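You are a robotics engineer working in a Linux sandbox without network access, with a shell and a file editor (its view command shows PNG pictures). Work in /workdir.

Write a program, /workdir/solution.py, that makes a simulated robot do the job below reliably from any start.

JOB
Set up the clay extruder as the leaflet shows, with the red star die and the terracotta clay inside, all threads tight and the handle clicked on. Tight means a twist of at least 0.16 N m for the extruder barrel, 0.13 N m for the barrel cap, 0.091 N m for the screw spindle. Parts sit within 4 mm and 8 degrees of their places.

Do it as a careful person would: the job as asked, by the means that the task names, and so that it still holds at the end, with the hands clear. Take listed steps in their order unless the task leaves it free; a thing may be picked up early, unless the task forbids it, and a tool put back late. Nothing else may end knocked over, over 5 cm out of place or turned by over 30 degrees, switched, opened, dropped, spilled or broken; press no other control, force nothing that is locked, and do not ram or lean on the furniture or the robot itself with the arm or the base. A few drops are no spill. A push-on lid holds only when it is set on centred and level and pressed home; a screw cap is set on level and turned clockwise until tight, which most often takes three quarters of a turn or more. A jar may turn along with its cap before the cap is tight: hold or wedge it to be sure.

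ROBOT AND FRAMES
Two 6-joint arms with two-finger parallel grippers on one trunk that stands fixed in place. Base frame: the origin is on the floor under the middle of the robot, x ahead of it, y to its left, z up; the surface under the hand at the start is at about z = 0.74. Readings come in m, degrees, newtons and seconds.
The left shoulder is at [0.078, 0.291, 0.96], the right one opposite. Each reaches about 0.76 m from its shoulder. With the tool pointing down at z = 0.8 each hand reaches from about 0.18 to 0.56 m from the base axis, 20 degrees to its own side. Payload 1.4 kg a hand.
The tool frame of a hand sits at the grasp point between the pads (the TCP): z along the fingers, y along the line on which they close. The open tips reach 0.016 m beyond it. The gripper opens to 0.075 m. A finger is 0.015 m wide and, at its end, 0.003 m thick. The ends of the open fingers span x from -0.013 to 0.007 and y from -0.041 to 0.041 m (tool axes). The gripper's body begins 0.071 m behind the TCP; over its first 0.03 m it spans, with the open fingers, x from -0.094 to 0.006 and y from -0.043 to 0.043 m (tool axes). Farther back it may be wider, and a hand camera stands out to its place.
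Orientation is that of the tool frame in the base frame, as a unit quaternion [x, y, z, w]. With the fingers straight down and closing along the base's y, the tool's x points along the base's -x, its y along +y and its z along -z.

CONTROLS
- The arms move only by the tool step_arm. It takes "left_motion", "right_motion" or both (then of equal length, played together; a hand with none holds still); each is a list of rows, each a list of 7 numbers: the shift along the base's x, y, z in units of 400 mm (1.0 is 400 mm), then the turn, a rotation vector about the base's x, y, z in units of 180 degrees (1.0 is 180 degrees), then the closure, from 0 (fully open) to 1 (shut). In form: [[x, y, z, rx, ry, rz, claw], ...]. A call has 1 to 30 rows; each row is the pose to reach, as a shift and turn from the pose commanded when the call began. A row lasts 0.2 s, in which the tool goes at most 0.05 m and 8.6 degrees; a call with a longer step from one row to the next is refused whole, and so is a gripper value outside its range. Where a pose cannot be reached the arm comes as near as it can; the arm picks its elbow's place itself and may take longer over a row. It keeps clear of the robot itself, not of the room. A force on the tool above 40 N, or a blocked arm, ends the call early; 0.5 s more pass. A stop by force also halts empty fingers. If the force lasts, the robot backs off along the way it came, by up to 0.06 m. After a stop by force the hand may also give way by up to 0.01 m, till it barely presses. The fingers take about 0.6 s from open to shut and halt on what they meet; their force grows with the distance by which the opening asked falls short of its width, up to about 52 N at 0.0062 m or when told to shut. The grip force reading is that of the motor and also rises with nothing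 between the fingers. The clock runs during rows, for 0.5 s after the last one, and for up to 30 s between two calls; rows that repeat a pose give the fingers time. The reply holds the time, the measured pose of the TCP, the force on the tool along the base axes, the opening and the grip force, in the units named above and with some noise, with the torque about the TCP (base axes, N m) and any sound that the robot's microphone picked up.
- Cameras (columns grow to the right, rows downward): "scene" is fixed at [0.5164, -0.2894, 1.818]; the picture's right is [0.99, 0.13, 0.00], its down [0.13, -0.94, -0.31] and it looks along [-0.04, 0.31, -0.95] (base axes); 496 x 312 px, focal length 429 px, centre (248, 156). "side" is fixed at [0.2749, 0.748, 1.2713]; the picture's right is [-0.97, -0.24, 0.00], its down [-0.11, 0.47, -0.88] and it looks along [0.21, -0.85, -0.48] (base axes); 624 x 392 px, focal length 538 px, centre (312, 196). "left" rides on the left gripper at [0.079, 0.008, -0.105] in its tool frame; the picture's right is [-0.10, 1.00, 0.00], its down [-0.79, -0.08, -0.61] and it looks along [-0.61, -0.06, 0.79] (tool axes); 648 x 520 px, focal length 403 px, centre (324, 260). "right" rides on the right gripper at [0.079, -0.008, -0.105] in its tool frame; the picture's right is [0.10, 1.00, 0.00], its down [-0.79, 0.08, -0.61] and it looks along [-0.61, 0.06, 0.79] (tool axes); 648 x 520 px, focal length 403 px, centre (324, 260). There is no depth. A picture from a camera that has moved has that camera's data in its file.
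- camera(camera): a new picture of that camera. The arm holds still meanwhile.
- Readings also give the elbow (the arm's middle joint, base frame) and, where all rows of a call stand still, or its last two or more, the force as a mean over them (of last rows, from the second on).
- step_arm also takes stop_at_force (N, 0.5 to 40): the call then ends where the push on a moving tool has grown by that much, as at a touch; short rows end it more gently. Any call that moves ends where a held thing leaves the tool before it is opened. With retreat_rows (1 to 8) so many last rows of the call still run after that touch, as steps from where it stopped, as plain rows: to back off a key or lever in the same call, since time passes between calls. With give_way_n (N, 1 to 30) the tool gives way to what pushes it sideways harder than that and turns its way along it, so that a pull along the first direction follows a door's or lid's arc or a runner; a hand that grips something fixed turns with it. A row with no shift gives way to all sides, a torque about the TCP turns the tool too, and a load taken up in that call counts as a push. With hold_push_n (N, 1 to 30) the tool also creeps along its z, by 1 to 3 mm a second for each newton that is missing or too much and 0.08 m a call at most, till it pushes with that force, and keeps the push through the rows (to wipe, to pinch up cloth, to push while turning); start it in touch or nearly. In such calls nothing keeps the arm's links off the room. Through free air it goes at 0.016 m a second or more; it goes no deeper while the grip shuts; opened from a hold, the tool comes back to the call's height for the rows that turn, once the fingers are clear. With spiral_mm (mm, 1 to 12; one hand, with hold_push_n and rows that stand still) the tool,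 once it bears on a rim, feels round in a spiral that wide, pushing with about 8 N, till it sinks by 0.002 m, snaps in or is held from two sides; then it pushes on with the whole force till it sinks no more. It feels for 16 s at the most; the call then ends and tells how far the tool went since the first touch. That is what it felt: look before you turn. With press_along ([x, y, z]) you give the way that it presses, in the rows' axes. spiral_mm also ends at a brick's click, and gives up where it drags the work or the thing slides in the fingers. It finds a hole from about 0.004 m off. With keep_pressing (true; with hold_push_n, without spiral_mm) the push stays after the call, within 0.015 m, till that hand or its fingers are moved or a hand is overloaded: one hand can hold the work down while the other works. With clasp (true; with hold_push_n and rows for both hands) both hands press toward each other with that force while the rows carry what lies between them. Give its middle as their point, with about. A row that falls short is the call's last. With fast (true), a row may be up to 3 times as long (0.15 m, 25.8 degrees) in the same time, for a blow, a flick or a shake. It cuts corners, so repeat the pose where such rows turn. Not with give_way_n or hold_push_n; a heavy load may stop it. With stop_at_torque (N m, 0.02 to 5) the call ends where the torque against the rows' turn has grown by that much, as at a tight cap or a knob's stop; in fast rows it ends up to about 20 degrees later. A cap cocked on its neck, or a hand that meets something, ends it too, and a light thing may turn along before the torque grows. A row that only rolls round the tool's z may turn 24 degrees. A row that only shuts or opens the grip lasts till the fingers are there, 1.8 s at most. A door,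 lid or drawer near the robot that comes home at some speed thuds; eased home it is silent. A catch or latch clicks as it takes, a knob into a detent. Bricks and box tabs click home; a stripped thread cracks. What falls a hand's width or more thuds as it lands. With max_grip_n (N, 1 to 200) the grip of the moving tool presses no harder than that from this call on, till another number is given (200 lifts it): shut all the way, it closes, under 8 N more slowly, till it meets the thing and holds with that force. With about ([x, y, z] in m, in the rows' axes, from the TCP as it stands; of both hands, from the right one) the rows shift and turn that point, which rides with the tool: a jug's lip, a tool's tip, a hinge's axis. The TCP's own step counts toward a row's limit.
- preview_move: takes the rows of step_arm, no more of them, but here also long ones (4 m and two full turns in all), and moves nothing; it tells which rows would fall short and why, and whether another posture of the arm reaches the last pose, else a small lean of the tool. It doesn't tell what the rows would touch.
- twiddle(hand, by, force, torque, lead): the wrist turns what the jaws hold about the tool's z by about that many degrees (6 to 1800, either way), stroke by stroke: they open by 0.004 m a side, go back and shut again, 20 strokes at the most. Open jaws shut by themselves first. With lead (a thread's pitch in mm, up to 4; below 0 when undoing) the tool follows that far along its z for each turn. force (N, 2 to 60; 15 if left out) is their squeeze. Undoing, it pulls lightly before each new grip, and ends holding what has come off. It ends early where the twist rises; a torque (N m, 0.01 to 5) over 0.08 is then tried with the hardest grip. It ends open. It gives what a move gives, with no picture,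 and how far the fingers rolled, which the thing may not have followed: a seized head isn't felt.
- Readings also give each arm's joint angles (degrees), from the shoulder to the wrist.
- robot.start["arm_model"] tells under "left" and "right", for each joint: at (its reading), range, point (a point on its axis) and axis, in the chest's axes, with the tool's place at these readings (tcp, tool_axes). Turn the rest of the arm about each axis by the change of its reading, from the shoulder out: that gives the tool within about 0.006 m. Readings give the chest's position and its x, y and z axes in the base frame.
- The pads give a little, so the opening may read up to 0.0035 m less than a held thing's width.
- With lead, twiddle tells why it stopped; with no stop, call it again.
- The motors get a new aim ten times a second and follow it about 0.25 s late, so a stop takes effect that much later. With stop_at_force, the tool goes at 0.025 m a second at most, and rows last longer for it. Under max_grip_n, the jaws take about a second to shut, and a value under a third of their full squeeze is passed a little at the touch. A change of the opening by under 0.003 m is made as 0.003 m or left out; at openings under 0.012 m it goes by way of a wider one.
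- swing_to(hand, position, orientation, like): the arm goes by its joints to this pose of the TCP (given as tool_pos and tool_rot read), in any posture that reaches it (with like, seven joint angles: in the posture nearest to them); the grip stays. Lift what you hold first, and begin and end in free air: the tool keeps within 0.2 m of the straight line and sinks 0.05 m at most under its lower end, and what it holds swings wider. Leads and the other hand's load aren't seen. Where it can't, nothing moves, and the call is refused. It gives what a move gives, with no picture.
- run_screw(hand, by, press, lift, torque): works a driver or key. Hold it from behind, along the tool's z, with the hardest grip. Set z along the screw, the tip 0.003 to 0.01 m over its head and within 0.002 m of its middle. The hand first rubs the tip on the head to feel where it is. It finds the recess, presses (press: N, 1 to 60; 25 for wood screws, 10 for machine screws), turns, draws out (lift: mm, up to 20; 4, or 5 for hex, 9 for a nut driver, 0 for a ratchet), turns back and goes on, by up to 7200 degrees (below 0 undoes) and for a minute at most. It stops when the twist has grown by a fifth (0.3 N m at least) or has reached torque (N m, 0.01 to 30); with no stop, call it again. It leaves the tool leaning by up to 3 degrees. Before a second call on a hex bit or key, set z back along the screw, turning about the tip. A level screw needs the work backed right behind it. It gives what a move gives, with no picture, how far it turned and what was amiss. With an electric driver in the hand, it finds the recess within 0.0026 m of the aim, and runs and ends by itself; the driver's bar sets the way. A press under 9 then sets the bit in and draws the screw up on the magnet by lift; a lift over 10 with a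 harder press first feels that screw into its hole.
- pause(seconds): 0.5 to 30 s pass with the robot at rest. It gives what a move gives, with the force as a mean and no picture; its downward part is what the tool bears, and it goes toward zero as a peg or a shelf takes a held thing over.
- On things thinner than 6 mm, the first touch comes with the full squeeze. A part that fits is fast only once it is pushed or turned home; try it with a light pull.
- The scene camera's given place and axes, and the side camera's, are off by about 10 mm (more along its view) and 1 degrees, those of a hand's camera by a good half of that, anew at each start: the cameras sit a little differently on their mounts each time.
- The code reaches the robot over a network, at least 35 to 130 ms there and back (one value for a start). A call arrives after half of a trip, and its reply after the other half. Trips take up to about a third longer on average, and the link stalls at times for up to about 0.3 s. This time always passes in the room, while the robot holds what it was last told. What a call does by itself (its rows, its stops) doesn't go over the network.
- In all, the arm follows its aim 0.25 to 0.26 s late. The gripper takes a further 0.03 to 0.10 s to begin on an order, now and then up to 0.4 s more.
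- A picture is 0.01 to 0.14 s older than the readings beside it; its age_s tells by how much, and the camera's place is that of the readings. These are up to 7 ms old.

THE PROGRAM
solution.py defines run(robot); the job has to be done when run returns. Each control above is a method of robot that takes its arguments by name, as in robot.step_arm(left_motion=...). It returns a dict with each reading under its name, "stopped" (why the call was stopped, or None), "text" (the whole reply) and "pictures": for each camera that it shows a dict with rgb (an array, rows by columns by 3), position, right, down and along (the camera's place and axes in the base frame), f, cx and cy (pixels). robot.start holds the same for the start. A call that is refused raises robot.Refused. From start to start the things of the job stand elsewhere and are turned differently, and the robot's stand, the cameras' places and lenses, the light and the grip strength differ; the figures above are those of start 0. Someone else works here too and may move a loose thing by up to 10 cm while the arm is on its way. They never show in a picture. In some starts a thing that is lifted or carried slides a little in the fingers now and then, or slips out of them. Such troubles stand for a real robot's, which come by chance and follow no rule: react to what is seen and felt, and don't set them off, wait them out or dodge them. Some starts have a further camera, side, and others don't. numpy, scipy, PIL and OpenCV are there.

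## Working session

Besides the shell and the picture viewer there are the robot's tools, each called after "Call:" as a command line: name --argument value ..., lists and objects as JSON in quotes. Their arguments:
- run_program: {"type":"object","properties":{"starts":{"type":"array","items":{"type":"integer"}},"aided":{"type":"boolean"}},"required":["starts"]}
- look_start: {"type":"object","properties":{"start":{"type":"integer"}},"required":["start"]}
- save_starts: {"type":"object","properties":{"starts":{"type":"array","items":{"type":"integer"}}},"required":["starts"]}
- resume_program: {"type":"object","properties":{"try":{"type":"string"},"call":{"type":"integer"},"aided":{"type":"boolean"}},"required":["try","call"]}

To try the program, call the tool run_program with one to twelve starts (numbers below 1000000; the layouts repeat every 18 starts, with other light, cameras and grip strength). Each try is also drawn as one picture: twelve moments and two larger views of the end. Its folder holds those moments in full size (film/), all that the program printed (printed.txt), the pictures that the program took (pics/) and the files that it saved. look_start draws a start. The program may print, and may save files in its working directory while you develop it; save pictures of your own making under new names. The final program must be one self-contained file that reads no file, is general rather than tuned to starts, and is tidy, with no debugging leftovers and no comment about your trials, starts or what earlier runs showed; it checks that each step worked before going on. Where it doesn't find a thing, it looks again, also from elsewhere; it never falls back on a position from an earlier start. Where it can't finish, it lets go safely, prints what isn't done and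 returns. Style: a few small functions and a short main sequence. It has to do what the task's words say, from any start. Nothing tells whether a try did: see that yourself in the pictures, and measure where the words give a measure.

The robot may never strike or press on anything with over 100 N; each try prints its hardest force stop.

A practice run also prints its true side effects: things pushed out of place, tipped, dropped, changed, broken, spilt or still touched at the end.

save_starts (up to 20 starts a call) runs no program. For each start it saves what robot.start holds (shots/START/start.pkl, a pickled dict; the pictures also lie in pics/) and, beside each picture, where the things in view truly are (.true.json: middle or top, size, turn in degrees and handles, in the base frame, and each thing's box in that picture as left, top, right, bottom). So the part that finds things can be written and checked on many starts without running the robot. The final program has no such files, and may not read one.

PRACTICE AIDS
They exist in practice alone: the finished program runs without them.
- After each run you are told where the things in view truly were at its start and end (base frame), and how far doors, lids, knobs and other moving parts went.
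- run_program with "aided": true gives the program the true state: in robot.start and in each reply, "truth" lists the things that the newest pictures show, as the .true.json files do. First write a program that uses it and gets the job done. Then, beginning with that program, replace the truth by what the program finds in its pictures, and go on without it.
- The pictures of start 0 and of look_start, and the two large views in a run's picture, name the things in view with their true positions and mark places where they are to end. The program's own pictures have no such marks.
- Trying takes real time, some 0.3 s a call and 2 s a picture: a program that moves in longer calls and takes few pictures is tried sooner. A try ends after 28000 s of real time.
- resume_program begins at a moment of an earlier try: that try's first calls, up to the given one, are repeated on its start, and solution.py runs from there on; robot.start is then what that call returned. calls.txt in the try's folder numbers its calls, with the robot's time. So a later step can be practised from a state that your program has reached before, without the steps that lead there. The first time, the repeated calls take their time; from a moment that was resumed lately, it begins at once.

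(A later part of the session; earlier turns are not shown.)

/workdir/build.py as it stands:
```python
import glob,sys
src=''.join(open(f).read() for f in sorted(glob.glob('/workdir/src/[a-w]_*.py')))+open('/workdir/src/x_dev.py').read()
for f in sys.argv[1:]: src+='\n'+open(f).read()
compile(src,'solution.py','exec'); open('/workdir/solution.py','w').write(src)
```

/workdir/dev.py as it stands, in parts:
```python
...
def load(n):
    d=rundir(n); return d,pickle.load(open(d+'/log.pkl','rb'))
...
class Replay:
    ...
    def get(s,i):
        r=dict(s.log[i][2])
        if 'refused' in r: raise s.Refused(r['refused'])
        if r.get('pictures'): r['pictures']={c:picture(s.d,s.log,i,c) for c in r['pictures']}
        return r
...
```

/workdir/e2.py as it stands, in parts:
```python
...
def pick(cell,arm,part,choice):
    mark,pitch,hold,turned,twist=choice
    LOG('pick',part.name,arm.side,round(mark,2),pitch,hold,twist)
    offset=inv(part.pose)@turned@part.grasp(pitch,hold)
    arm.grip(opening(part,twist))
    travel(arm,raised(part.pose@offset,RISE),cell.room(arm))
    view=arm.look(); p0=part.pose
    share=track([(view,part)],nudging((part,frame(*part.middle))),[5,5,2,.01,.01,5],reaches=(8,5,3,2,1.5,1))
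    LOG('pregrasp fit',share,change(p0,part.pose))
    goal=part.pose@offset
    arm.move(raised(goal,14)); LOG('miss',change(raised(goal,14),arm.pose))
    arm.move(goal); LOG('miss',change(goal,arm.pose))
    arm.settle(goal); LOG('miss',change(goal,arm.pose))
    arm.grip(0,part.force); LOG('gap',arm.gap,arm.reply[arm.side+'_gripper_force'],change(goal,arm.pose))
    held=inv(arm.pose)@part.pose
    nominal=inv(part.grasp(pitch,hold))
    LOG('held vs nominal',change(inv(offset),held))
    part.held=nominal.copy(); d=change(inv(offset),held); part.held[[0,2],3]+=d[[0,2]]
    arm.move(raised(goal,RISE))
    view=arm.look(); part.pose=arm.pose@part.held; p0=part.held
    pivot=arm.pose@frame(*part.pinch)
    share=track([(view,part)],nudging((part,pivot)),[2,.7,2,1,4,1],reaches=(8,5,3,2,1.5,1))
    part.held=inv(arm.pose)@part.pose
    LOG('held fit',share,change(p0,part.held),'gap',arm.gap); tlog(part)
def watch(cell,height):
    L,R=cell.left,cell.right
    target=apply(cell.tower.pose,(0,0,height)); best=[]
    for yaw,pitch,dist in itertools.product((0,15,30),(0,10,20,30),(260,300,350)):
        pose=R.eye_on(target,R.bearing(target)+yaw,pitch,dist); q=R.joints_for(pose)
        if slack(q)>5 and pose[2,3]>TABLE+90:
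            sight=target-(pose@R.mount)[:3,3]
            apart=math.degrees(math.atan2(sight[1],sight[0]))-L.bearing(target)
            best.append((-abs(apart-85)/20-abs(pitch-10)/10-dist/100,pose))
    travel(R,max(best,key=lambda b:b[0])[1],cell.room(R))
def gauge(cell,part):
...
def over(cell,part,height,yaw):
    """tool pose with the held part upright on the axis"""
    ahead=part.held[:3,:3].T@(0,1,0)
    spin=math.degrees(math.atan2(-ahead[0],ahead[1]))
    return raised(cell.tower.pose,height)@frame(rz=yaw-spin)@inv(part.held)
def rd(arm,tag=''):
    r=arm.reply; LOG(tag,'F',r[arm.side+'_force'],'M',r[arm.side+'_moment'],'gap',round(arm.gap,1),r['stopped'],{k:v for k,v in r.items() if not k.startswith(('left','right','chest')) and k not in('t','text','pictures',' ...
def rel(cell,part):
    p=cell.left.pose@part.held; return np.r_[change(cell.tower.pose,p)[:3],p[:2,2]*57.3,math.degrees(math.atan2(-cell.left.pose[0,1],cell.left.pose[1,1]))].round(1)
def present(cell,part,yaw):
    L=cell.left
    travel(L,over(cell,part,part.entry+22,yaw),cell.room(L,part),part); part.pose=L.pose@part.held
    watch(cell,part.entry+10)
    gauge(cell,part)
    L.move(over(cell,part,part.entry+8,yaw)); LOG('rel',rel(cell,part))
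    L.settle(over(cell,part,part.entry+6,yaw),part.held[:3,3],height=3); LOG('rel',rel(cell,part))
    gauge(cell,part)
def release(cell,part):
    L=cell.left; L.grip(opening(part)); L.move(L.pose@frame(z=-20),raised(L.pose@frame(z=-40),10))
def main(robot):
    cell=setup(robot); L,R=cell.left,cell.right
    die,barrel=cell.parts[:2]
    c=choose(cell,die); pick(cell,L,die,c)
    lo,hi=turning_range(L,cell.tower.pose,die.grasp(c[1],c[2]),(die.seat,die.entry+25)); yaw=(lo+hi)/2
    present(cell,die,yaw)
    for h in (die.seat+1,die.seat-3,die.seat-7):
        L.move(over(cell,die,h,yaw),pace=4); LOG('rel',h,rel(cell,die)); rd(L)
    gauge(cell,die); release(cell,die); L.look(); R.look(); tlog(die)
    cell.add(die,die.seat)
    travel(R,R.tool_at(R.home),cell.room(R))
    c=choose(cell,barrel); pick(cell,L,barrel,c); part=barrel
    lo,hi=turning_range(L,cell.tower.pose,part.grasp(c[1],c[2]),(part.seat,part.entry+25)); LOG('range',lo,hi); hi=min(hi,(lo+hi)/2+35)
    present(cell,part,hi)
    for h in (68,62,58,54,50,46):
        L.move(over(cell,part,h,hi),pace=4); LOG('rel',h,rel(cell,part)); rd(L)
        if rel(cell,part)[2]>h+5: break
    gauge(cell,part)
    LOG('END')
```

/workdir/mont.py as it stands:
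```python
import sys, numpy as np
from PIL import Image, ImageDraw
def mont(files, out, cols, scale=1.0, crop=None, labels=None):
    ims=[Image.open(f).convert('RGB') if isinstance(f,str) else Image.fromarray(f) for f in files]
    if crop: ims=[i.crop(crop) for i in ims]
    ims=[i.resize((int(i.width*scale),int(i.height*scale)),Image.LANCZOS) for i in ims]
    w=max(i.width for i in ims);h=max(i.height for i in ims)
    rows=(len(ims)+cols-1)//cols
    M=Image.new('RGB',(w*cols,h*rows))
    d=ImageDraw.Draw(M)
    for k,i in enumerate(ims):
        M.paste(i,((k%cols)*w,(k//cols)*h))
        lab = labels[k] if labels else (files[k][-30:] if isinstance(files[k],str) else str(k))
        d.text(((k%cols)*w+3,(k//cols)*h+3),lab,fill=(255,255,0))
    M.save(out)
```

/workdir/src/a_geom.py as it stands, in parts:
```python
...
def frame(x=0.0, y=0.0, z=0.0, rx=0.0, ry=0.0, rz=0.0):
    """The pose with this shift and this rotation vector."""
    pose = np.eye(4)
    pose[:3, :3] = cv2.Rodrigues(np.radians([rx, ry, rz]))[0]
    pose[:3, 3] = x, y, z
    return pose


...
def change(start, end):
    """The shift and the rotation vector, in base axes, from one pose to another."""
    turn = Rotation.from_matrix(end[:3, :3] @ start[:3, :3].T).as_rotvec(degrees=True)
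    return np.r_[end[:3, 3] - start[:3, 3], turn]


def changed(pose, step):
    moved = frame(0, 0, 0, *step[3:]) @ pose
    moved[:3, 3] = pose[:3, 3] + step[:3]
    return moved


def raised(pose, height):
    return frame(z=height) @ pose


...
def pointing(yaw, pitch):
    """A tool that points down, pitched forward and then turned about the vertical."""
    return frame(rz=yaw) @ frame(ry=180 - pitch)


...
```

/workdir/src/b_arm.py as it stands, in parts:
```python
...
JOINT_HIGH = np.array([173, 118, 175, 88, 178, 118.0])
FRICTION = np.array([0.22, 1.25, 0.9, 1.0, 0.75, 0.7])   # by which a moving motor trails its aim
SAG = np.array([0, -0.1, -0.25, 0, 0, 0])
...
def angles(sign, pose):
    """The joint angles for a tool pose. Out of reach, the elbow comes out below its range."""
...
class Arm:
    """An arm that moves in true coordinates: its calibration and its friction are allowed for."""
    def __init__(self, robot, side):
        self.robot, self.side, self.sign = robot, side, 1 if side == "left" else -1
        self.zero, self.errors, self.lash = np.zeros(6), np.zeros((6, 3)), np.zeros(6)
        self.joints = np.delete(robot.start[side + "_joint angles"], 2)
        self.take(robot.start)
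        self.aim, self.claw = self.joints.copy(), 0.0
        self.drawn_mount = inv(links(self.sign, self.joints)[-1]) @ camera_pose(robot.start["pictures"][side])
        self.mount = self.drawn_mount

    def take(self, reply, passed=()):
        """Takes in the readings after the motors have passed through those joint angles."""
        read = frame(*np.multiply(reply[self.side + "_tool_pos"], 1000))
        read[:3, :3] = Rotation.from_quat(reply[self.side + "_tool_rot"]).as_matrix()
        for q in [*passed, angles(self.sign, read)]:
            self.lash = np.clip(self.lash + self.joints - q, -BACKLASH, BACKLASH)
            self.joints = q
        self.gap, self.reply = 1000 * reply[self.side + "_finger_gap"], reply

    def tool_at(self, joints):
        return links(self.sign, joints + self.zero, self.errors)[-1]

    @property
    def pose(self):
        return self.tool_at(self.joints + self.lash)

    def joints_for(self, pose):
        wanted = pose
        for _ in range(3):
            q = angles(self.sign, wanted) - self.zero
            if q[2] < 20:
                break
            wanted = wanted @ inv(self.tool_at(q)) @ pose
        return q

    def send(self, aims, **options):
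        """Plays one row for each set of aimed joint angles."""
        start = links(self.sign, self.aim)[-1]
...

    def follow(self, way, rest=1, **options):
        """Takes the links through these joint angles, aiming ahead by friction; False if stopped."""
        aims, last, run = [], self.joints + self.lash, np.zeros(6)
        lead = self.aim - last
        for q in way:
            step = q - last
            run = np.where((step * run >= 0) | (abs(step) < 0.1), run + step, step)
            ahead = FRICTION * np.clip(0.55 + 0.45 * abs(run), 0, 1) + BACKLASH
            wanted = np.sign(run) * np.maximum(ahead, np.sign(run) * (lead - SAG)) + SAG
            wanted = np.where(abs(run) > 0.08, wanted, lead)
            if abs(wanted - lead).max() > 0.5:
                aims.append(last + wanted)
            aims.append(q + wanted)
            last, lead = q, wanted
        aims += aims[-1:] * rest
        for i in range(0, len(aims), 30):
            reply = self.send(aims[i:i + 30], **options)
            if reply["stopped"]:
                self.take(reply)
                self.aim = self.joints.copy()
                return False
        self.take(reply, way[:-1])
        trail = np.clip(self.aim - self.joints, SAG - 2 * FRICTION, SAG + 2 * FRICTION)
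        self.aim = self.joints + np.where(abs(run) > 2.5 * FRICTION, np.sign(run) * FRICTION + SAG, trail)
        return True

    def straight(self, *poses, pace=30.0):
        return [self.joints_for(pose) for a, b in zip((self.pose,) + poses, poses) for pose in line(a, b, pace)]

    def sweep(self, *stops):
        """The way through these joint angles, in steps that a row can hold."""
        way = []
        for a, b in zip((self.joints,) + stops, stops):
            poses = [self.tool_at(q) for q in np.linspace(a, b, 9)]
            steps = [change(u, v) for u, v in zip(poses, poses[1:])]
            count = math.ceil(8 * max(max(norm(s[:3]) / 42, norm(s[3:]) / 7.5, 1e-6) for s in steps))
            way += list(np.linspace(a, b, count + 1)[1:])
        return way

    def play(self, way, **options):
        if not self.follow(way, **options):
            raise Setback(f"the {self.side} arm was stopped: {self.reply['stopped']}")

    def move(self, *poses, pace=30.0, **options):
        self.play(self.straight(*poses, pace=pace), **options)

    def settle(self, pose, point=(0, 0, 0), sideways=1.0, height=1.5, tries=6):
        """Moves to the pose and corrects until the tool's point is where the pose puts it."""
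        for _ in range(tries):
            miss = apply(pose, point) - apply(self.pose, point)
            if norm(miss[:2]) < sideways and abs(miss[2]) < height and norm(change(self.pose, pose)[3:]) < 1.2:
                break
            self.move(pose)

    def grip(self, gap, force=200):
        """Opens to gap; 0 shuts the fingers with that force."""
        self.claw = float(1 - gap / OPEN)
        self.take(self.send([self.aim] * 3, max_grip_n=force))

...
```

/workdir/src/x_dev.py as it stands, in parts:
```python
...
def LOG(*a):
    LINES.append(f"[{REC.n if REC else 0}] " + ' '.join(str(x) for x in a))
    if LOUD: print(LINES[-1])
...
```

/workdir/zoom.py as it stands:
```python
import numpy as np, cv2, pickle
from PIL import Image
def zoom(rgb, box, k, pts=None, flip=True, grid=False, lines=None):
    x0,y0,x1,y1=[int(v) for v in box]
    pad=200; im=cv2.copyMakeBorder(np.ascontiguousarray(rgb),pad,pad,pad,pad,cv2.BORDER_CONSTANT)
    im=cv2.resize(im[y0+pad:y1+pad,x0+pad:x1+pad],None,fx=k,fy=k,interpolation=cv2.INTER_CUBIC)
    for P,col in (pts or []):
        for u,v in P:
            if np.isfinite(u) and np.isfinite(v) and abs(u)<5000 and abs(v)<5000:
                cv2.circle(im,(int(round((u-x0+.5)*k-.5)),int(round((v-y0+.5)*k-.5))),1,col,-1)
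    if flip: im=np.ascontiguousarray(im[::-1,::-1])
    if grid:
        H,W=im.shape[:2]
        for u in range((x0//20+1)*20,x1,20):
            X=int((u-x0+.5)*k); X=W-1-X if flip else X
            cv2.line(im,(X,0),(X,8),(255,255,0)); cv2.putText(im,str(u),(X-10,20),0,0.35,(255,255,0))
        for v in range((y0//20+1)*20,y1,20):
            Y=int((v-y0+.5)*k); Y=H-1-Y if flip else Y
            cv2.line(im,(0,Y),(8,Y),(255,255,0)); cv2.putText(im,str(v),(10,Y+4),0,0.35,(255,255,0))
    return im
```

Call:
run_program --starts '[8]' --aided true

```text
start 8: the program ran to its end; ended at 101 s after 43 calls; force stops 0; side effects: ex die star is still touched; picture: runs/009_start8/film.png
truly, at the start (base frame, m): star die middle [0.629, 0.277, 0.746], turned -128.0 degrees; terracotta clay roll middle [0.346, 0.474, 0.765], turned 73.0 degrees; brass piston middle [0.476, 0.454, 0.751], turned -164.0 degrees; extruder barrel middle [0.286, 0.316, 0.759], turned -114.0 degrees; barrel cap middle [0.448, 0.073, 0.751], turned 119.0 degrees; screw spindle middle [0.588, 0.167, 0.753], turned -178.0 degrees; tee handle middle [0.615, 0.101, 0.752], turned 150.0 degrees; stamper channel middle [0.43, -0.291, 0.762], turned -86.0 degrees; stamper cradle middle [0.445, -0.5, 0.755], turned -90.0 degrees; letter a block middle [0.505, -0.32, 0.754], turned 86.0 degrees; letter e block middle [0.505, -0.26, 0.754], turned -90.0 degrees; square die middle [0.425, 0.48, 0.746], turned -70.0 degrees; extruder stand middle [0.462, 0.3, 0.773], turned -90.0 degrees; strap die middle [0.425, 0.54, 0.746], turned -70.0 degrees; spindle block middle [0.5, 0.175, 0.755], turned -90.0 degrees
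truly, at the end (base frame, m): star die middle [0.458, 0.297, 0.833], turned -80.0 degrees; terracotta clay roll middle [0.346, 0.474, 0.765], turned 73.0 degrees; brass piston middle [0.476, 0.454, 0.751], turned -164.0 degrees; extruder barrel middle [0.286, 0.316, 0.759], turned -114.0 degrees; barrel cap middle [0.448, 0.073, 0.751], turned 119.0 degrees; screw spindle middle [0.588, 0.167, 0.753], turned -178.0 degrees; tee handle middle [0.615, 0.101, 0.752], turned 150.0 degrees; extruder stand middle [0.462, 0.3, 0.773], turned -90.0 degrees; spindle block middle [0.5, 0.175, 0.755], turned -90.0 degrees; square die middle [0.425, 0.48, 0.746], turned -70.0 degrees; strap die middle [0.425, 0.54, 0.746], turned -70.0 degrees; stamper channel middle [0.43, -0.291, 0.762], turned -86.0 degrees; stamper cradle middle [0.445, -0.5, 0.755], turned -90.0 degrees; extruder leaflet middle [0.791, 0.292, 0.873], turned -85.0 degrees; letter a block middle [0.505, -0.32, 0.754], turned 86.0 degrees; letter e block middle [0.505, -0.26, 0.754], turned -90.0 degrees
Traceback (most recent call last):
  File "solution.py", line 743, in run
    try: main(REC)
         ~~~~^^^^^
  File "solution.py", line 857, in main
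    present(cell,die,yaw)
    ~~~~~~~^^^^^^^^^^^^^^
  File "solution.py", line 845, in present
    watch(cell,part.entry+10)
    ~~~~~^^^^^^^^^^^^^^^^^^^^
  File "solution.py", line 812, in watch
    travel(R,max(best,key=lambda b:b[0])[1],cell.room(R))
             ~~~^^^^^^^^^^^^^^^^^^^^^^^^
ValueError: max() iterable argument is empty
```

```bash
cd /workdir; cat runs/009_start8/lines.txt | cut -c1-220 | head -60; cat runs/009_start8/calls.txt | wc -l
```

```text
[3] left stand view 0.92
[5] left stand view 0.85
[7] left stand view 0.89
[9] left stand view 0.9
[11] left stand view 0.92
[13] left stand view 0.88
[15] left stand view 0.81
[17] left stand view 0.92
[19] left stand view 0.95
[19] left calibrated 9 0.57 [-0.01 -0.05  0.66  1.66  0.85 -0.07] [459.5 300.  740. ]
[22] right stand view 0.9
[24] right stand view 0.86
[26] right stand view 0.86
[28] right stand view 0.86
[30] right stand view 0.9
[32] right stand view 0.79
[32] right calibrated 6 0.95 [-0.81  0.65  0.2  -0.12  0.61 -0.68] [459.5 300.  740. ]
[33] clutter {'name': 'stamper channel', 'centre': [0.43, -0.291, 0.762], 'size': [0.154, 0.033, 0.044], 'yaw': -86.0, 'tilt': 0, 'foot_top_z': [0.74, 0.784]}
[33] clutter {'name': 'stamper cradle', 'centre': [0.445, -0.5, 0.755], 'size': [0.164, 0.072, 0.03], 'yaw': -90.0, 'tilt': 0, 'foot_top_z': [0.74, 0.77]}
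[33] clutter {'name': 'letter a block', 'centre': [0.505, -0.32, 0.754], 'size': [0.02, 0.024, 0.028], 'yaw': 86.0, 'tilt': 0, 'foot_top_z': [0.74, 0.768]}
[33] clutter {'name': 'letter e block', 'centre': [0.505, -0.26, 0.754], 'size': [0.02, 0.024, 0.028], 'yaw': -90.0, 'tilt': 0, 'foot_top_z': [0.74, 0.769]}
[33] clutter {'name': 'square die', 'centre': [0.425, 0.48, 0.746], 'size': [0.026, 0.025, 0.013], 'yaw': -70.0, 'tilt': 0, 'foot_top_z': [0.74, 0.753]}
[33] clutter {'name': 'strap die', 'centre': [0.425, 0.54, 0.746], 'size': [0.026, 0.025, 0.013], 'yaw': -70.0, 'tilt': 0, 'foot_top_z': [0.74, 0.753]}
[33] clutter {'name': 'spindle block', 'centre': [0.5, 0.175, 0.755], 'size': [0.05, 0.05, 0.03], 'yaw': -90.0, 'tilt': 0, 'foot_top_z': [0.74, 0.77]}
[33] clutter {'name': 'extruder leaflet', 'centre': [0.791, 0.292, 0.873], 'size': [0.42, 0.193, 0.265], 'yaw': -85.0, 'tilt': 0, 'foot_top_z': [0.74, 1.005]}
[33] choices 49
[33] pick die left 1.0 25 9.5 0
[36] pregrasp fit [np.float64(1.0)] [ 4.38 -0.64  0.4   0.    0.    1.32]
[37] miss [ 0.68  2.25  1.6  -0.07  0.17 -0.04]
[38] miss [ 5.85  0.09  3.75 -0.06 -1.23  0.1 ]
[39] miss [0.36 0.22 0.94 0.1  0.12 0.12]
[40] gap 24.7 16.2 [-4.2   0.4  -1.16  0.22  1.1   0.11]
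[40] held vs nominal [-3.72  2.99  0.3  -0.54 -0.91  0.38]
[42] held fit [np.float64(1.0)] [ 1.15 -0.35  1.52 -0.19  0.19  0.12] gap 24.7
[42]  TRUTH die [633. 274. 788.] -126.0 1 model [637.88 273.19 789.25]
[43] Traceback (most recent call last):
  File "solution.py", line 743, in run
    try: main(REC)
         ~~~~^^^^^
  File "solution.py", line 857, in main
    present(cell,die,yaw)
    ~~~~~~~^^^^^^^^^^^^^^
  File "solution.py", line 845, in present
    watch(cell,part.entry+10)
    ~~~~~^^^^^^^^^^^^^^^^^^^^
  File "solution.py", line 812, in watch
    travel(R,max(best,key=lambda b:b[0])[1],cell.room(R))
             ~~~^^^^^^^^^^^^^^^^^^^^^^^^
ValueError: max() iterable argument is empty

43
```

```bash
cd /workdir; cat > t_j.py <<'E'
from dev import *
d,log=load(sys.argv[1]); side=sys.argv[2]; a,b=int(sys.argv[3]),int(sys.argv[4]); sg=1 if side=='left' else -1
def read(r):
    T=frame(*np.multiply(r[side+'_tool_pos'],1000)); T[:3,:3]=Rotation.from_quat(r[side+'_tool_rot']).as_matrix(); return T
cmd=read(log[0][2])
for i,(n,k,r) in enumerate(log):
    if side+'_motion' in k and 'refused' not in r:
        row=np.array(k[side+'_motion'][-1][:6])*[400,400,400,180,180,180]; cmd=changed(cmd,row)
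    if side+'_tool_pos' in r and a<=i<=b:
        q=angles(sg,read(r)); print(i,n,len(k.get(side+'_motion',[])),round(r['t'],1),'q',q,'cmd-q',angles(sg,cmd)-q,r[side+'_force'],r['stopped'])
E
python3 t_j.py 009 left 1 43
```

```text
1 step_arm 0 3.0 q [-16.46   9.09  84.83  85.83  90.4  -17.72] cmd-q [-0.04  0.1  -0.09  0.11  0.03  0.08] [-0.8, -0.6, 0.3] None
2 step_arm 8 5.4 q [ -1.21  13.48 101.03  55.51  89.78  -1.31] cmd-q [ 0.6   1.37  0.58 -1.11 -0.66  1.14] [-2.1, 1.1, 1.8] None
4 step_arm 9 9.9 q [ 11.64  -1.82 124.66  36.11 104.76  34.1 ] cmd-q [ 0.49 -1.13  1.02 -1.08  0.65  0.85] [5.6, -0.4, 0.5] None
6 step_arm 7 12.9 q [ 37.41 -24.86 142.14  42.59 122.34  56.65] cmd-q [ 0.11 -0.43  1.25 -0.09  1.12  0.31] [3.6, -1.7, 1.0] None
8 step_arm 8 16.3 q [ 43.47  10.41 112.64  61.29 127.68  94.18] cmd-q [ 0.34  0.75 -0.88  0.29  1.13  0.9 ] [-2.7, 5.9, -1.4] None
10 step_arm 12 20.7 q [-7.55 42.15 69.98 73.29 84.38 43.62] cmd-q [ 0.46  1.56 -0.83  0.01 -1.02 -0.7 ] [-10.2, -1.1, -1.2] None
12 step_arm 18 26.7 q [  6.77  45.28  66.51  74.31  95.3  -43.61] cmd-q [ 0.3   1.17 -0.73  0.57  0.79 -0.85] [-7.2, 1.9, -0.2] None
14 step_arm 11 31.0 q [-23.1  -11.61 121.77  52.89  71.93 -46.18] cmd-q [-0.2  -0.55  0.91 -0.99 -0.94 -0.61] [5.6, 2.0, 2.1] None
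16 step_arm 9 35.2 q [-43.44  13.48 108.82  61.76  53.01 -95.39] cmd-q [-0.15  1.23 -1.63  0.95 -1.12 -0.82] [-3.4, -5.8, -0.9] None
18 step_arm 14 40.3 q [ -9.11 -39.65 146.63  39.63  82.7  -17.24] cmd-q [ 5.54 -8.38  7.44 -5.7   6.05 14.48] [2.0, 3.3, 3.6] None
20 step_arm 8 46.1 q [-22.92   1.74 104.77  74.44  90.42 -11.55] cmd-q [ 1.9  -5.86  6.13 -4.6   2.75 10.74] [-4.6, -3.0, -3.7] None
21 step_arm 0 51.5 q [-23.02   1.69 104.77  74.71  90.48 -11.53] cmd-q [ 2.   -5.81  6.12 -4.86  2.68 10.72] [-4.5, -3.1, -2.2] None
23 step_arm 0 55.7 q [-23.05   1.77 104.64  74.75  90.48 -11.57] cmd-q [ 2.03 -5.9   6.25 -4.91  2.68 10.76] [-3.6, -2.4, -2.5] None
25 step_arm 0 58.8 q [-23.09   1.83 104.54  74.8   90.48 -11.49] cmd-q [ 2.07 -5.96  6.36 -4.96  2.68 10.68] [-4.9, -2.6, -2.4] None
27 step_arm 0 62.1 q [-23.02   1.87 104.5   74.77  90.59 -11.42] cmd-q [ 2.   -5.99  6.4  -4.93  2.57 10.61] [-3.6, -2.0, -3.0] None
29 step_arm 0 65.9 q [-23.06   1.83 104.5   74.7   90.56 -11.46] cmd-q [ 2.05 -5.95  6.4  -4.86  2.61 10.65] [-4.3, -1.6, -2.0] None
31 step_arm 0 69.0 q [-23.09   1.86 104.42  74.75  90.56 -11.38] cmd-q [ 2.07 -5.98  6.48 -4.91  2.61 10.57] [-3.7, -2.4, -2.4] None
33 step_arm 0 75.2 q [-23.16   1.96 104.25  74.82  90.56 -11.45] cmd-q [ 2.14 -6.08  6.65 -4.98  2.6  10.64] [-2.7, -2.1, -2.2] None
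34 step_arm 3 86.4 q [-23.11   2.   104.13  74.86  90.67 -11.4 ] cmd-q [ 2.09 -6.12  6.76 -5.02  2.5  10.59] [-3.5, -1.3, -1.7] None
35 step_arm 14 90.0 q [ -0.6   65.2   43.27  51.51  70.5  -45.66] cmd-q [  0.8   -5.78  15.86 -16.51  -2.01   9.83] [-13.2, -1.4, 1.0] None
37 step_arm 4 91.6 q [ -0.53  69.84  41.32  49.27  71.03 -44.4 ] cmd-q [  1.12  -6.15  17.28 -17.81  -0.24  11.37] [-13.7, 0.6, 0.8] None
38 step_arm 2 92.6 q [ -0.29  70.4   43.17  45.33  71.15 -44.01] cmd-q [  1.15  -5.52  17.16 -16.7   -0.17  11.26] [2.4, 1.2, 1.7] None
39 step_arm 3 93.8 q [ -0.25  70.57  43.22  46.47  71.33 -44.14] cmd-q [  1.11  -5.69  17.55 -15.14  -0.5    9.81] [-1.2, 1.1, 2.5] None
40 step_arm 3 96.6 q [ -0.24  70.37  43.68  47.07  71.45 -44.2 ] cmd-q [  1.09  -5.49  17.08 -15.74  -0.62   9.87] [1.4, 0.3, 2.4] None
41 step_arm 4 98.1 q [ -0.15  68.13  38.22  53.3   71.2  -44.23] cmd-q [  0.97 -10.36  19.03 -15.6   -1.76   9.95] [9.6, 0.0, -2.0] None
43 step_arm 11 101.4 q [ -0.56  18.03 115.41  19.03  87.99  -0.42] cmd-q [  2.45  -4.47   8.31 -10.09   5.12  11.3 ] [7.2, 0.2, -1.3] None
```

```bash
cd /workdir; cat > e3.py <<'E'
def main(robot):
    L=Arm(robot,'left')
    out=[]
    for P in (frame(400,300,900)@pointing(0,30),frame(560,150,920)@pointing(-17,40),frame(620,300,850)@pointing(0,25)):
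        q0=L.joints_for(P)
        for i in range(0,len(w:=L.sweep(q0)),30): L.take(L.send(w[i:i+30]))
        def go(d,n=1,rest=0):
            a=L.aim.copy(); L.take(L.send(list(np.linspace(a,q0+d,n+1)[1:])+[q0+d]*rest)); LOG('cmd',d,'q-q0',L.joints-q0,'trail',L.aim-L.joints)
        def wait(s):
            L.take(robot.pause(seconds=s)); LOG('wait',s,'trail',L.aim-L.joints)
        s=np.array([1,1,-1,-1,1,1.])
        go(-2*s,2); go(0*s,2); go(2*s,2); wait(.5); wait(1); wait(3); wait(10)
        for k in np.arange(1.5,-2.1,-.5): go(k*s)
        wait(.5); wait(1); wait(3)
        for k in np.arange(-1.5,2.1,.5): go(k*s)
        # dither
        for amp in (1.5,):
            aims=[q0+s*a for a in (-amp,-amp,amp*.8,amp*.8,-amp*.6,-amp*.6,amp*.4,amp*.4,0,0)]
            L.take(L.send(aims)); LOG('dither trail',L.aim-L.joints)
        LOG('')
E
python3 build.py e3.py && echo ok
```

```text
ok
```

Call:
run_program --starts '[8,1]' --aided true

```text
start 8: the program ran to its end; ended at 130 s after 84 calls; force stops 0; side effects: none; picture: runs/010_start8/film.png
truly, at the start (base frame, m): star die middle [0.629, 0.277, 0.746], turned -128.0 degrees; terracotta clay roll middle [0.346, 0.474, 0.765], turned 73.0 degrees; brass piston middle [0.476, 0.454, 0.751], turned -164.0 degrees; extruder barrel middle [0.286, 0.316, 0.759], turned -114.0 degrees; barrel cap middle [0.448, 0.073, 0.751], turned 119.0 degrees; screw spindle middle [0.588, 0.167, 0.753], turned -178.0 degrees; tee handle middle [0.615, 0.101, 0.752], turned 150.0 degrees; stamper channel middle [0.43, -0.291, 0.762], turned -86.0 degrees; stamper cradle middle [0.445, -0.5, 0.755], turned -90.0 degrees; letter a block middle [0.505, -0.32, 0.754], turned 86.0 degrees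; letter e block middle [0.505, -0.26, 0.754], turned -90.0 degrees; square die middle [0.425, 0.48, 0.746], turned -70.0 degrees; extruder stand middle [0.462, 0.3, 0.773], turned -90.0 degrees; strap die middle [0.425, 0.54, 0.746], turned -70.0 degrees; spindle block middle [0.5, 0.175, 0.755], turned -90.0 degrees
truly, at the end (base frame, m): star die middle [0.629, 0.277, 0.746], turned -128.0 degrees; terracotta clay roll middle [0.346, 0.474, 0.765], turned 73.0 degrees; brass piston middle [0.476, 0.454, 0.751], turned -164.0 degrees; extruder barrel middle [0.286, 0.316, 0.759], turned -114.0 degrees; barrel cap middle [0.448, 0.073, 0.751], turned 119.0 degrees; screw spindle middle [0.588, 0.167, 0.753], turned -178.0 degrees; tee handle middle [0.615, 0.101, 0.752], turned 150.0 degrees; extruder leaflet middle [0.791, 0.292, 0.873], turned -85.0 degrees; extruder stand middle [0.462, 0.3, 0.773], turned -90.0 degrees; spindle block middle [0.5, 0.175, 0.755], turned -90.0 degrees; stamper channel middle [0.43, -0.291, 0.762], turned -86.0 degrees; square die middle [0.425, 0.48, 0.746], turned -70.0 degrees; stamper cradle middle [0.445, -0.5, 0.755], turned -90.0 degrees; letter a block middle [0.505, -0.32, 0.754], turned 86.0 degrees; letter e block middle [0.505, -0.26, 0.754], turned -90.0 degrees; strap die middle [0.425, 0.54, 0.746], turned -70.0 degrees

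start 1: the program ran to its end; ended at 134 s after 84 calls; force stops 0; side effects: none; picture: runs/010_start1/film.png
truly, at the start (base frame, m): star die middle [0.502, -0.171, 0.746], turned -18.0 degrees; terracotta clay roll middle [0.679, 0.133, 0.765], turned 135.0 degrees; brass piston middle [0.582, 0.215, 0.751], turned 153.0 degrees; extruder barrel middle [0.481, 0.344, 0.759], turned 159.0 degrees; barrel cap middle [0.516, -0.096, 0.751], turned 166.0 degrees; screw spindle middle [0.68, -0.121, 0.753], turned -149.0 degrees; tee handle middle [0.45, 0.037, 0.752], turned 65.0 degrees; square die middle [0.525, 0.23, 0.746], turned -70.0 degrees; stamper channel middle [0.53, -0.541, 0.762], turned -86.0 degrees; strap die middle [0.525, 0.29, 0.746], turned -70.0 degrees; extruder stand middle [0.562, 0.05, 0.773], turned -90.0 degrees; letter e block middle [0.605, -0.51, 0.754], turned -90.0 degrees; letter a block middle [0.605, -0.57, 0.754], turned 86.0 degrees; spindle block middle [0.6, -0.075, 0.755], turned -90.0 degrees
truly, at the end (base frame, m): star die middle [0.502, -0.171, 0.746], turned -18.0 degrees; terracotta clay roll middle [0.679, 0.133, 0.765], turned 135.0 degrees; brass piston middle [0.582, 0.215, 0.751], turned 153.0 degrees; extruder barrel middle [0.481, 0.344, 0.759], turned 159.0 degrees; barrel cap middle [0.516, -0.096, 0.751], turned 166.0 degrees; screw spindle middle [0.68, -0.121, 0.753], turned -149.0 degrees; tee handle middle [0.45, 0.037, 0.752], turned 65.0 degrees; strap die middle [0.525, 0.29, 0.746], turned -70.0 degrees; square die middle [0.525, 0.23, 0.746], turned -70.0 degrees; extruder leaflet middle [0.846, 0.157, 0.873], turned -85.0 degrees; extruder stand middle [0.562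, 0.05, 0.773], turned -90.0 degrees; stamper channel middle [0.53, -0.541, 0.762], turned -86.0 degrees; spindle block middle [0.6, -0.075, 0.755], turned -90.0 degrees; letter e block middle [0.605, -0.51, 0.754], turned -90.0 degrees; letter a block middle [0.605, -0.57, 0.754], turned 86.0 degrees
```

```bash
cd /workdir; for s in 8 1; do sed -E 's/\[[0-9]+\] //; s/cmd \[ ?([-0-9.]+) .*q-q0/cmd \1 q/' runs/010_start$s/lines.txt | head -56 | cut -c1-130; done
```

```text
cmd -2. q [-1.51 -0.68  1.34  0.97 -0.88 -1.05] trail [-0.49 -1.32  0.66  1.03 -1.12 -0.95]
cmd 0. q [-0.77 -0.49  1.21  0.8  -1.04 -0.98] trail [ 0.77  0.49 -1.21 -0.8   1.04  0.98]
cmd 2. q [ 1.47  0.79 -0.74 -1.01  0.95  1.09] trail [ 0.53  1.21 -1.26 -0.99  1.05  0.91]
wait 0.5 trail [ 0.58  1.23 -1.26 -0.88  0.87  0.65]
wait 1 trail [ 0.56  1.2  -1.19 -0.93  0.86  0.64]
wait 3 trail [ 0.46  1.17 -1.12 -0.86  0.67  0.47]
wait 10 trail [ 0.33  1.14 -0.98 -0.75  0.62  0.47]
cmd 1.5 q [ 1.39  0.8  -0.98 -1.23  1.26  1.39] trail [ 0.11  0.7  -0.52 -0.27  0.24  0.11]
cmd 1. q [ 1.31  0.77 -1.03 -1.16  1.22  1.33] trail [-0.31  0.23  0.03  0.16 -0.22 -0.33]
cmd 0.5 q [ 0.9   0.82 -1.12 -1.01  1.09  1.3 ] trail [-0.4  -0.32  0.62  0.51 -0.59 -0.8 ]
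cmd 0. q [ 0.56  0.8  -0.71 -0.93  1.02  0.99] trail [-0.56 -0.8   0.71  0.93 -1.02 -0.99]
cmd -0.5 q [-0.02  0.73 -0.26 -0.6   0.33  0.37] trail [-0.48 -1.23  0.76  1.1  -0.83 -0.87]
cmd -1. q [-0.29  0.33  0.2  -0.07  0.31  0.11] trail [-0.71 -1.33  0.8   1.07 -1.31 -1.11]
cmd -1.5 q [-0.89 -0.38  0.68  0.63 -0.49 -0.53] trail [-0.61 -1.12  0.82  0.87 -1.01 -0.97]
cmd -2. q [-1.42 -0.83  1.13  1.22 -0.95 -0.94] trail [-0.58 -1.17  0.87  0.78 -1.05 -1.06]
wait 0.5 trail [-0.4  -1.12  0.83  0.65 -0.63 -0.98]
wait 1 trail [-0.38 -1.22  0.95  0.49 -0.62 -0.96]
wait 3 trail [-0.34 -1.16  0.87  0.51 -0.6  -0.93]
cmd -1.5 q [-1.4  -0.83  1.17  1.43 -1.33 -1.07] trail [-0.1  -0.67  0.33  0.07 -0.17 -0.43]
cmd -1. q [-1.34 -0.81  1.21  1.38 -1.3  -1.02] trail [ 0.34 -0.19 -0.21 -0.38  0.3   0.02]
cmd -0.5 q [-0.8  -0.81  1.27  1.21 -1.16 -0.98] trail [ 0.3   0.31 -0.77 -0.71  0.66  0.48]
cmd 0. q [-0.5  -0.78  1.17  0.8  -0.94 -0.85] trail [ 0.5   0.78 -1.17 -0.8   0.94  0.85]
cmd 0.5 q [ 0.01 -0.22  0.26  0.64 -0.41 -0.23] trail [ 0.49  0.72 -0.76 -1.14  0.91  0.73]
cmd 1. q [ 0.56  0.41 -0.42  0.35  0.22  0.27] trail [ 0.44  0.59 -0.58 -1.35  0.78  0.73]
cmd 1.5 q [ 1.01  0.41 -0.28 -0.87  0.6   0.73] trail [ 0.49  1.09 -1.22 -0.63  0.9   0.77]
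cmd 2. q [ 1.69  1.06 -0.96 -1.03  1.34  1.44] trail [ 0.31  0.94 -1.04 -0.97  0.66  0.56]
dither trail [ 0.08  0.    0.37 -0.24  0.01 -0.04]

cmd -2. q [-1.64 -1.76  1.82  0.62 -0.98 -1.02] trail [-0.36 -0.24  0.18  1.38 -1.02 -0.98]
cmd 0. q [-0.45 -1.15  0.86  1.26 -0.83 -0.99] trail [ 0.45  1.15 -0.86 -1.26  0.83  0.99]
cmd 2. q [ 1.68  0.8  -0.73 -1.06  0.71  0.98] trail [ 0.32  1.2  -1.27 -0.94  1.29  1.02]
wait 0.5 trail [ 0.26  1.17 -1.11 -0.72  0.98  0.74]
wait 1 trail [ 0.25  1.12 -1.01 -0.77  0.97  0.73]
wait 3 trail [ 0.22  1.05 -0.83 -0.88  0.95  0.71]
wait 10 trail [ 0.22  1.01 -0.8  -0.59  1.03  0.7 ]
cmd 1.5 q [ 1.66  1.02 -1.41 -1.18  1.05  1.3 ] trail [-0.16  0.48 -0.09 -0.32  0.45  0.2 ]
cmd 1. q [ 1.46  0.98 -1.3  -1.25  0.91  1.15] trail [-0.46  0.02  0.3   0.25  0.09 -0.15]
cmd 0.5 q [ 0.87  0.9  -1.22 -1.26  0.79  1.09] trail [-0.37 -0.4   0.72  0.76 -0.29 -0.59]
cmd 0. q [ 0.4   0.88 -0.7  -0.96  0.75  0.81] trail [-0.4  -0.88  0.7   0.96 -0.75 -0.81]
cmd -0.5 q [-0.09  0.83  0.03 -0.44  0.22  0.33] trail [-0.41 -1.33  0.47  0.94 -0.72 -0.83]
cmd -1. q [-0.4   0.88  0.3   0.24  0.05 -0.11] trail [-0.6  -1.88  0.7   0.76 -1.05 -0.89]
cmd -1.5 q [-1.11  0.46  0.7   0.84 -0.66 -0.54] trail [-0.39 -1.96  0.8   0.66 -0.84 -0.96]
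cmd -2. q [-1.36 -0.08  1.44  0.99 -0.93 -0.95] trail [-0.64 -1.92  0.56  1.01 -1.07 -1.05]
wait 0.5 trail [-0.59 -1.97  0.7   0.77 -0.99 -0.93]
wait 1 trail [-0.61 -1.93  0.67  0.75 -1.15 -1.02]
wait 3 trail [-0.58 -1.89  0.63  0.75 -1.13 -0.99]
cmd -1.5 q [-1.37 -0.13  1.42  1.22 -0.83 -0.97] trail [-0.13 -1.37  0.08  0.28 -0.67 -0.53]
cmd -1. q [-1.15 -0.15  1.52  1.1  -0.89 -0.99] trail [ 0.15 -0.85 -0.52 -0.1  -0.11 -0.01]
cmd -0.5 q [-0.87 -0.07  1.36  1.17 -0.75 -0.87] trail [ 0.37 -0.43 -0.86 -0.67  0.25  0.37]
cmd 0. q [-0.28 -0.06  1.35  0.91 -0.55 -0.6 ] trail [ 0.28  0.06 -1.35 -0.91  0.55  0.6 ]
cmd 0.5 q [ 0.06 -0.03  1.12  0.28 -0.36 -0.37] trail [ 0.44  0.53 -1.62 -0.78  0.86  0.87]
cmd 1. q [ 0.58 -0.    0.74 -0.33  0.23  0.02] trail [ 0.42  1.   -1.74 -0.67  0.77  0.98]
cmd 1.5 q [ 0.99  0.03 -0.64 -0.48  0.64  0.79] trail [ 0.51  1.47 -0.86 -1.02  0.86  0.71]
cmd 2. q [ 1.63  0.37 -0.58 -1.46  1.25  1.17] trail [ 0.37  1.63 -1.42 -0.54  0.75  0.83]
dither trail [-0.14 -0.38 -0.2  -0.3  -0.08 -0.26]

cmd -2. q [-1.62 -1.09  1.3   1.32 -1.05 -1.12] trail [-0.38 -0.91  0.7   0.68 -0.95 -0.88]
cmd 0. q [-0.78 -1.    1.37  1.04 -0.82 -1.04] trail [ 0.78  1.   -1.37 -1.04  0.82  1.04]
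cmd 2. q [ 1.2   1.2  -0.85 -0.94  0.8   0.86] trail [ 0.8   0.8  -1.15 -1.06  1.2   1.14]
wait 0.5 trail [ 0.8   0.79 -1.18 -0.66  1.19  1.15]
wait 1 trail [ 0.79  0.76 -1.12 -0.69  1.18  1.13]
wait 3 trail [ 0.73  0.72 -1.   -0.76  1.16  1.08]
wait 10 trail [ 0.6   0.77 -1.03 -0.54  1.11  1.08]
cmd 1.5 q [ 1.33  1.18 -1.   -1.39  0.88  0.96] trail [ 0.17  0.32 -0.5  -0.11  0.62  0.54]
cmd 1. q [ 1.1   1.17 -0.99 -1.39  0.79  0.88] trail [-0.1  -0.17 -0.01  0.39  0.21  0.12]
cmd 0.5 q [ 1.    1.15 -0.97 -1.39  0.63  0.82] trail [-0.5  -0.65  0.47  0.89 -0.13 -0.32]
cmd 0. q [ 0.67  1.06 -0.62 -0.92  0.62  0.74] trail [-0.67 -1.06  0.62  0.92 -0.62 -0.74]
cmd -0.5 q [ 0.25  0.5  -0.27 -0.5   0.69  0.54] trail [-0.75 -1.    0.77  1.   -1.19 -1.04]
cmd -1. q [-0.38  0.26 -0.   -0.16 -0.02 -0.14] trail [-0.62 -1.26  1.    1.16 -0.98 -0.86]
cmd -1.5 q [-1.1  -0.15  0.43  0.3  -0.84 -0.76] trail [-0.4  -1.35  1.07  1.2  -0.66 -0.74]
cmd -2. q [-1.38 -0.98  1.06  0.86 -1.09 -0.98] trail [-0.62 -1.02  0.94  1.14 -0.91 -1.02]
wait 0.5 trail [-0.51 -1.04  0.87  1.11 -0.72 -0.84]
wait 1 trail [-0.49 -1.01  0.82  1.13 -0.71 -0.82]
wait 3 trail [-0.41 -0.93  0.66  1.2  -0.67 -0.75]
cmd -1.5 q [-1.55 -0.99  1.28  0.91 -1.3  -1.22] trail [ 0.05 -0.51  0.22  0.59 -0.2  -0.28]
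cmd -1. q [-1.17 -0.99  1.3   0.88 -1.03 -1.02] trail [ 0.17 -0.01 -0.3   0.12  0.03  0.02]
cmd -0.5 q [-1.13 -0.95  1.26  0.87 -1.01 -0.98] trail [ 0.63  0.45 -0.76 -0.37  0.51  0.48]
cmd 0. q [-0.66 -1.    1.41  0.64 -1.02 -0.99] trail [ 0.66  1.   -1.41 -0.64  1.02  0.99]
cmd 0.5 q [ 0.08 -0.78  1.27  0.55 -0.32 -0.42] trail [ 0.42  1.28 -1.77 -1.05  0.82  0.92]
cmd 1. q [ 0.42 -0.22  0.55  0.12  0.01  0.06] trail [ 0.58  1.22 -1.55 -1.12  0.99  0.94]
cmd 1.5 q [ 0.72  0.28  0.04 -0.34  0.33  0.51] trail [ 0.78  1.22 -1.54 -1.16  1.17  0.99]
cmd 2. q [ 1.38  1.01 -0.82 -0.67  1.    0.99] trail [ 0.62  0.99 -1.18 -1.33  1.    1.01]
dither trail [ 0.23  0.13 -0.5   0.03  0.    0.23]

cmd -2. q [-1.59 -1.88  2.35  0.16 -1.09 -1.06] trail [-0.41 -0.12 -0.35  1.84 -0.91 -0.94]
cmd 0. q [-0.4  -1.34  0.83  0.38 -0.9  -0.95] trail [ 0.4   1.34 -0.83 -0.38  0.9   0.95]
cmd 2. q [ 1.73  0.81 -1.15 -0.23  1.01  0.94] trail [ 0.27  1.19 -0.85 -1.77  0.99  1.06]
wait 0.5 trail [ 0.29  1.19 -0.7  -1.71  0.74  0.81]
wait 1 trail [ 0.28  1.14 -0.58 -1.78  0.73  0.8 ]
wait 3 trail [ 0.23  1.1  -0.46 -1.74  0.68  0.77]
wait 10 trail [ 0.13  1.1  -0.43 -1.52  0.59  0.74]
cmd 1.5 q [ 1.59  1.01 -1.8  -0.36  1.27  1.17] trail [-0.09  0.49  0.3  -1.14  0.23  0.33]
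cmd 1. q [ 1.5   0.96 -1.78 -0.34  1.21  1.09] trail [-0.5   0.04  0.78 -0.66 -0.21 -0.09]
cmd 0.5 q [ 1.04  0.94 -1.67 -0.44  1.18  1.14] trail [-0.54 -0.44  1.17 -0.06 -0.68 -0.64]
cmd 0. q [ 0.62  0.87 -1.14 -0.38  0.99  0.95] trail [-0.62 -0.87  1.14  0.38 -0.99 -0.95]
cmd -0.5 q [ 0.04  0.88 -0.32 -0.23  0.39  0.28] trail [-0.54 -1.38  0.82  0.73 -0.89 -0.78]
cmd -1. q [-0.52  0.84  0.15 -0.18 -0.1  -0.33] trail [-0.48 -1.84  0.85  1.18 -0.9  -0.67]
cmd -1.5 q [-0.96  0.19  0.82  0.25 -0.54 -0.6 ] trail [-0.54 -1.69  0.68  1.25 -0.96 -0.9 ]
cmd -2. q [-1.59 -0.13  1.07  0.93 -1.27 -1.18] trail [-0.41 -1.87  0.93  1.07 -0.73 -0.82]
wait 0.5 trail [-0.39 -1.73  0.68  1.22 -0.67 -0.68]
wait 1 trail [-0.37 -1.74  0.69  1.18 -0.7  -0.78]
wait 3 trail [-0.32 -1.66  0.54  1.25 -0.67 -0.74]
cmd -1.5 q [-1.57 -0.29  1.34  0.94 -1.31 -1.27] trail [ 0.07 -1.21  0.16  0.56 -0.19 -0.23]
cmd -1. q [-1.31 -0.2   1.2   0.99 -1.08 -1.21] trail [ 0.31 -0.8  -0.2   0.01  0.08  0.21]
cmd -0.5 q [-1.17 -0.23  1.28  0.9  -1.15 -1.19] trail [ 0.67 -0.27 -0.78 -0.4   0.65  0.69]
cmd 0. q [-0.77 -0.19  0.72  0.8  -1.17 -1.17] trail [ 0.77  0.19 -0.72 -0.8   1.17  1.17]
cmd 0.5 q [ 0.1  -0.1   0.55  0.94 -0.22 -0.37] trail [ 0.4   0.6  -1.05 -1.44  0.72  0.87]
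cmd 1. q [ 0.31 -0.19  0.    0.56 -0.12 -0.01] trail [ 0.69  1.19 -1.   -1.56  1.12  1.01]
cmd 1.5 q [ 0.99 -0.02 -0.17 -0.4   0.57  0.48] trail [ 0.51  1.52 -1.33 -1.1   0.93  1.02]
cmd 2. q [ 1.43  0.77 -1.06 -0.73  1.18  0.8 ] trail [ 0.57  1.23 -0.94 -1.27  0.82  1.2 ]
dither trail [-0.   -0.63 -0.77  0.16  0.08 -0.08]
```

```bash
cd /workdir; python3 - <<'E'
import re
s=open('src/b_arm.py').read()
s=s.replace("FRICTION = np.array([0.22, 1.25, 0.9, 1.0, 0.75, 0.7])   # by which a moving motor trails its aim","FRICTION = np.array([0.55, 1.3, 0.95, 0.9, 0.9, 0.9])      # by which a moving link trails its aim")
s=s.replace("        self.aim, self.claw = self.joints.copy(), 0.0\n","        self.aim, self.claw = self.joints.copy(), 0.0\n        self.leads = np.array([SAG + FRICTION, SAG - FRICTION])\n")
a=s.index("    def follow(self"); b=s.index("    def straight(self")
s=s[:a]+'''    def follow(self, way, rest=2, free=True, **options):
        """Takes the links through these joint angles, aiming ahead by friction; False if stopped.

        After a move in free air the aim is eased, and the friction is learned from what was missed.
        """
        aims, last, run = [], self.stance, np.zeros(6)
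        lead = self.aim - last
        for q in way:
            step = q - last
            run = np.where((step * run >= 0) | (abs(step) < 0.1), run + step, step)
            wanted = np.select([run > 0.05, run < -0.05], self.leads, lead)
            if abs(wanted - lead).max() > 0.5:
                aims.append(last + wanted)
            aims.append(q + wanted)
            last, lead = q, wanted
        aims += aims[-1:] * rest + [last + self.leads.mean(0)] * free
        for i in range(0, len(aims), 30):
            reply = self.send(aims[i:i + 30], **options)
            if reply["stopped"]:
                self.take(reply)
                self.aim = self.joints.copy()
                return False
        self.take(reply, way[:-1])
        missed = last - self.stance
        LOG(self.side, 'missed', missed, 'run', np.clip(run, -9, 9).round(1))
        if free and abs(missed).max() > 4:
            self.aim = self.joints + lead
        elif free:
            self.leads += np.clip(0.5 * missed, -0.4, 0.4) * [run > 0.05, run < -0.05]
        return True

'''+s[b:]
s=s.replace('''    @property
    def pose(self):
        return self.tool_at(self.joints + self.lash)
''','''    @property
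    def stance(self):
        return self.joints + self.lash

    @property
    def pose(self):
        return self.tool_at(self.stance)
''')
a=s.index("    def settle(self"); b=s.index("    def grip(self")
s=s[:a]+'''    def slopes(self, point):
        """How a degree at each joint shifts and turns the tool's point; one column for each joint."""
        here = self.pose @ frame(*point)
        return np.transpose([change(here, self.tool_at(self.stance + step) @ frame(*point)) for step in np.eye(6)])

    def settle(self, pose, point=(0, 0, 0), within=1.0, hover=0.0, tries=7):
        """Brings the tool's point to where the pose puts it, moving only joints that are worth their scatter.

        With hover it stays that much higher, where the shoulder alone can lower it to the place.
        """
        for _ in range(tries):
            slopes, weights = self.slopes(point), np.diag([1, 1, 0.3 if hover else 0.6, 0.5, 0.5, 0.3])
            sink = slopes[:, 1] / slopes[2, 1]
            weights[:2, 2] = -sink[:2] * bool(hover)
            miss = weights @ (change(self.pose @ frame(*point), pose @ frame(*point)) + hover * sink)
            LOG('settle', miss, round(norm(miss), 2))
            if norm(miss[:3]) < within and norm(miss[3:]) < 1:
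                break
            options = []
            for used in list(itertools.product((0, 1), repeat=6))[1:]:
                moving = weights @ slopes * used
                step = np.linalg.lstsq(moving, miss, rcond=1e-6)[0]
                options.append((norm(miss - moving @ step) ** 2 + norm(0.2 * moving) ** 2, step))
            self.play(self.sweep(self.stance + min(options, key=lambda option: option[0])[1]))

    def sink(self, depth, point=(0, 0, 0), **options):
        """Lowers the tool's point by the shoulder alone, which keeps it from swaying."""
        step = np.eye(6)[1] * -depth / self.slopes(point)[2, 1]
        return self.follow(list(np.linspace(self.stance, self.stance + step, 2 + int(abs(depth) / 3))[1:]), **options)

'''+s[b:]
s=s.replace("for a, b in zip((self.joints,) + stops, stops):","for a, b in zip((self.stance,) + stops, stops):")
open('src/b_arm.py','w').write(s)
s=open('e2.py').read()
s=s.replace("(0,15,30),(0,10,20,30),(260,300,350)","(0,15,30),(0,10,20,30,40),(260,300,350,400,450)")
s=s.replace("""    arm.move(raised(goal,14)); LOG('miss',change(raised(goal,14),arm.pose))
    arm.move(goal); LOG('miss',change(goal,arm.pose))
    arm.settle(goal); LOG""","""    arm.move(raised(goal,12)); LOG('miss',change(raised(goal,12),arm.pose))
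    arm.move(goal); LOG('miss',change(goal,arm.pose))
    arm.settle(goal,part.pinch,1.3); LOG""")
s=s.replace("""    L.move(over(cell,part,part.entry+8,yaw)); LOG('rel',rel(cell,part))
    L.settle(over(cell,part,part.entry+6,yaw),part.held[:3,3],height=3); LOG('rel',rel(cell,part))
    gauge(cell,part)
""","""    L.move(over(cell,part,part.entry+8,yaw)); LOG('rel',rel(cell,part))
    gauge(cell,part)
    L.settle(over(cell,part,part.entry,yaw),part.held[:3,3],.8,6); LOG('rel',rel(cell,part))
""")
s=s.replace("""    for h in (die.seat+1,die.seat-3,die.seat-7):
        L.move(over(cell,die,h,yaw),pace=4); LOG('rel',h,rel(cell,die)); rd(L)
""","""    for h in (die.seat+1,die.seat-2,die.seat-5):
        L.sink(rel(cell,die)[2]-h,free=False); LOG('rel',h,rel(cell,die)); rd(L)
""")
s=s.replace("""    for h in (68,62,58,54,50,46):
        L.move(over(cell,part,h,hi),pace=4); LOG""","""    L.sink(10,free=False); LOG('rel',rel(cell,part))
    for h in (62,58,54,50,46):
        L.move(over(cell,part,h,hi),pace=4,free=False); LOG""")
open('e2.py','w').write(s)
E
python3 build.py e2.py && echo ok
```

```text
ok
```

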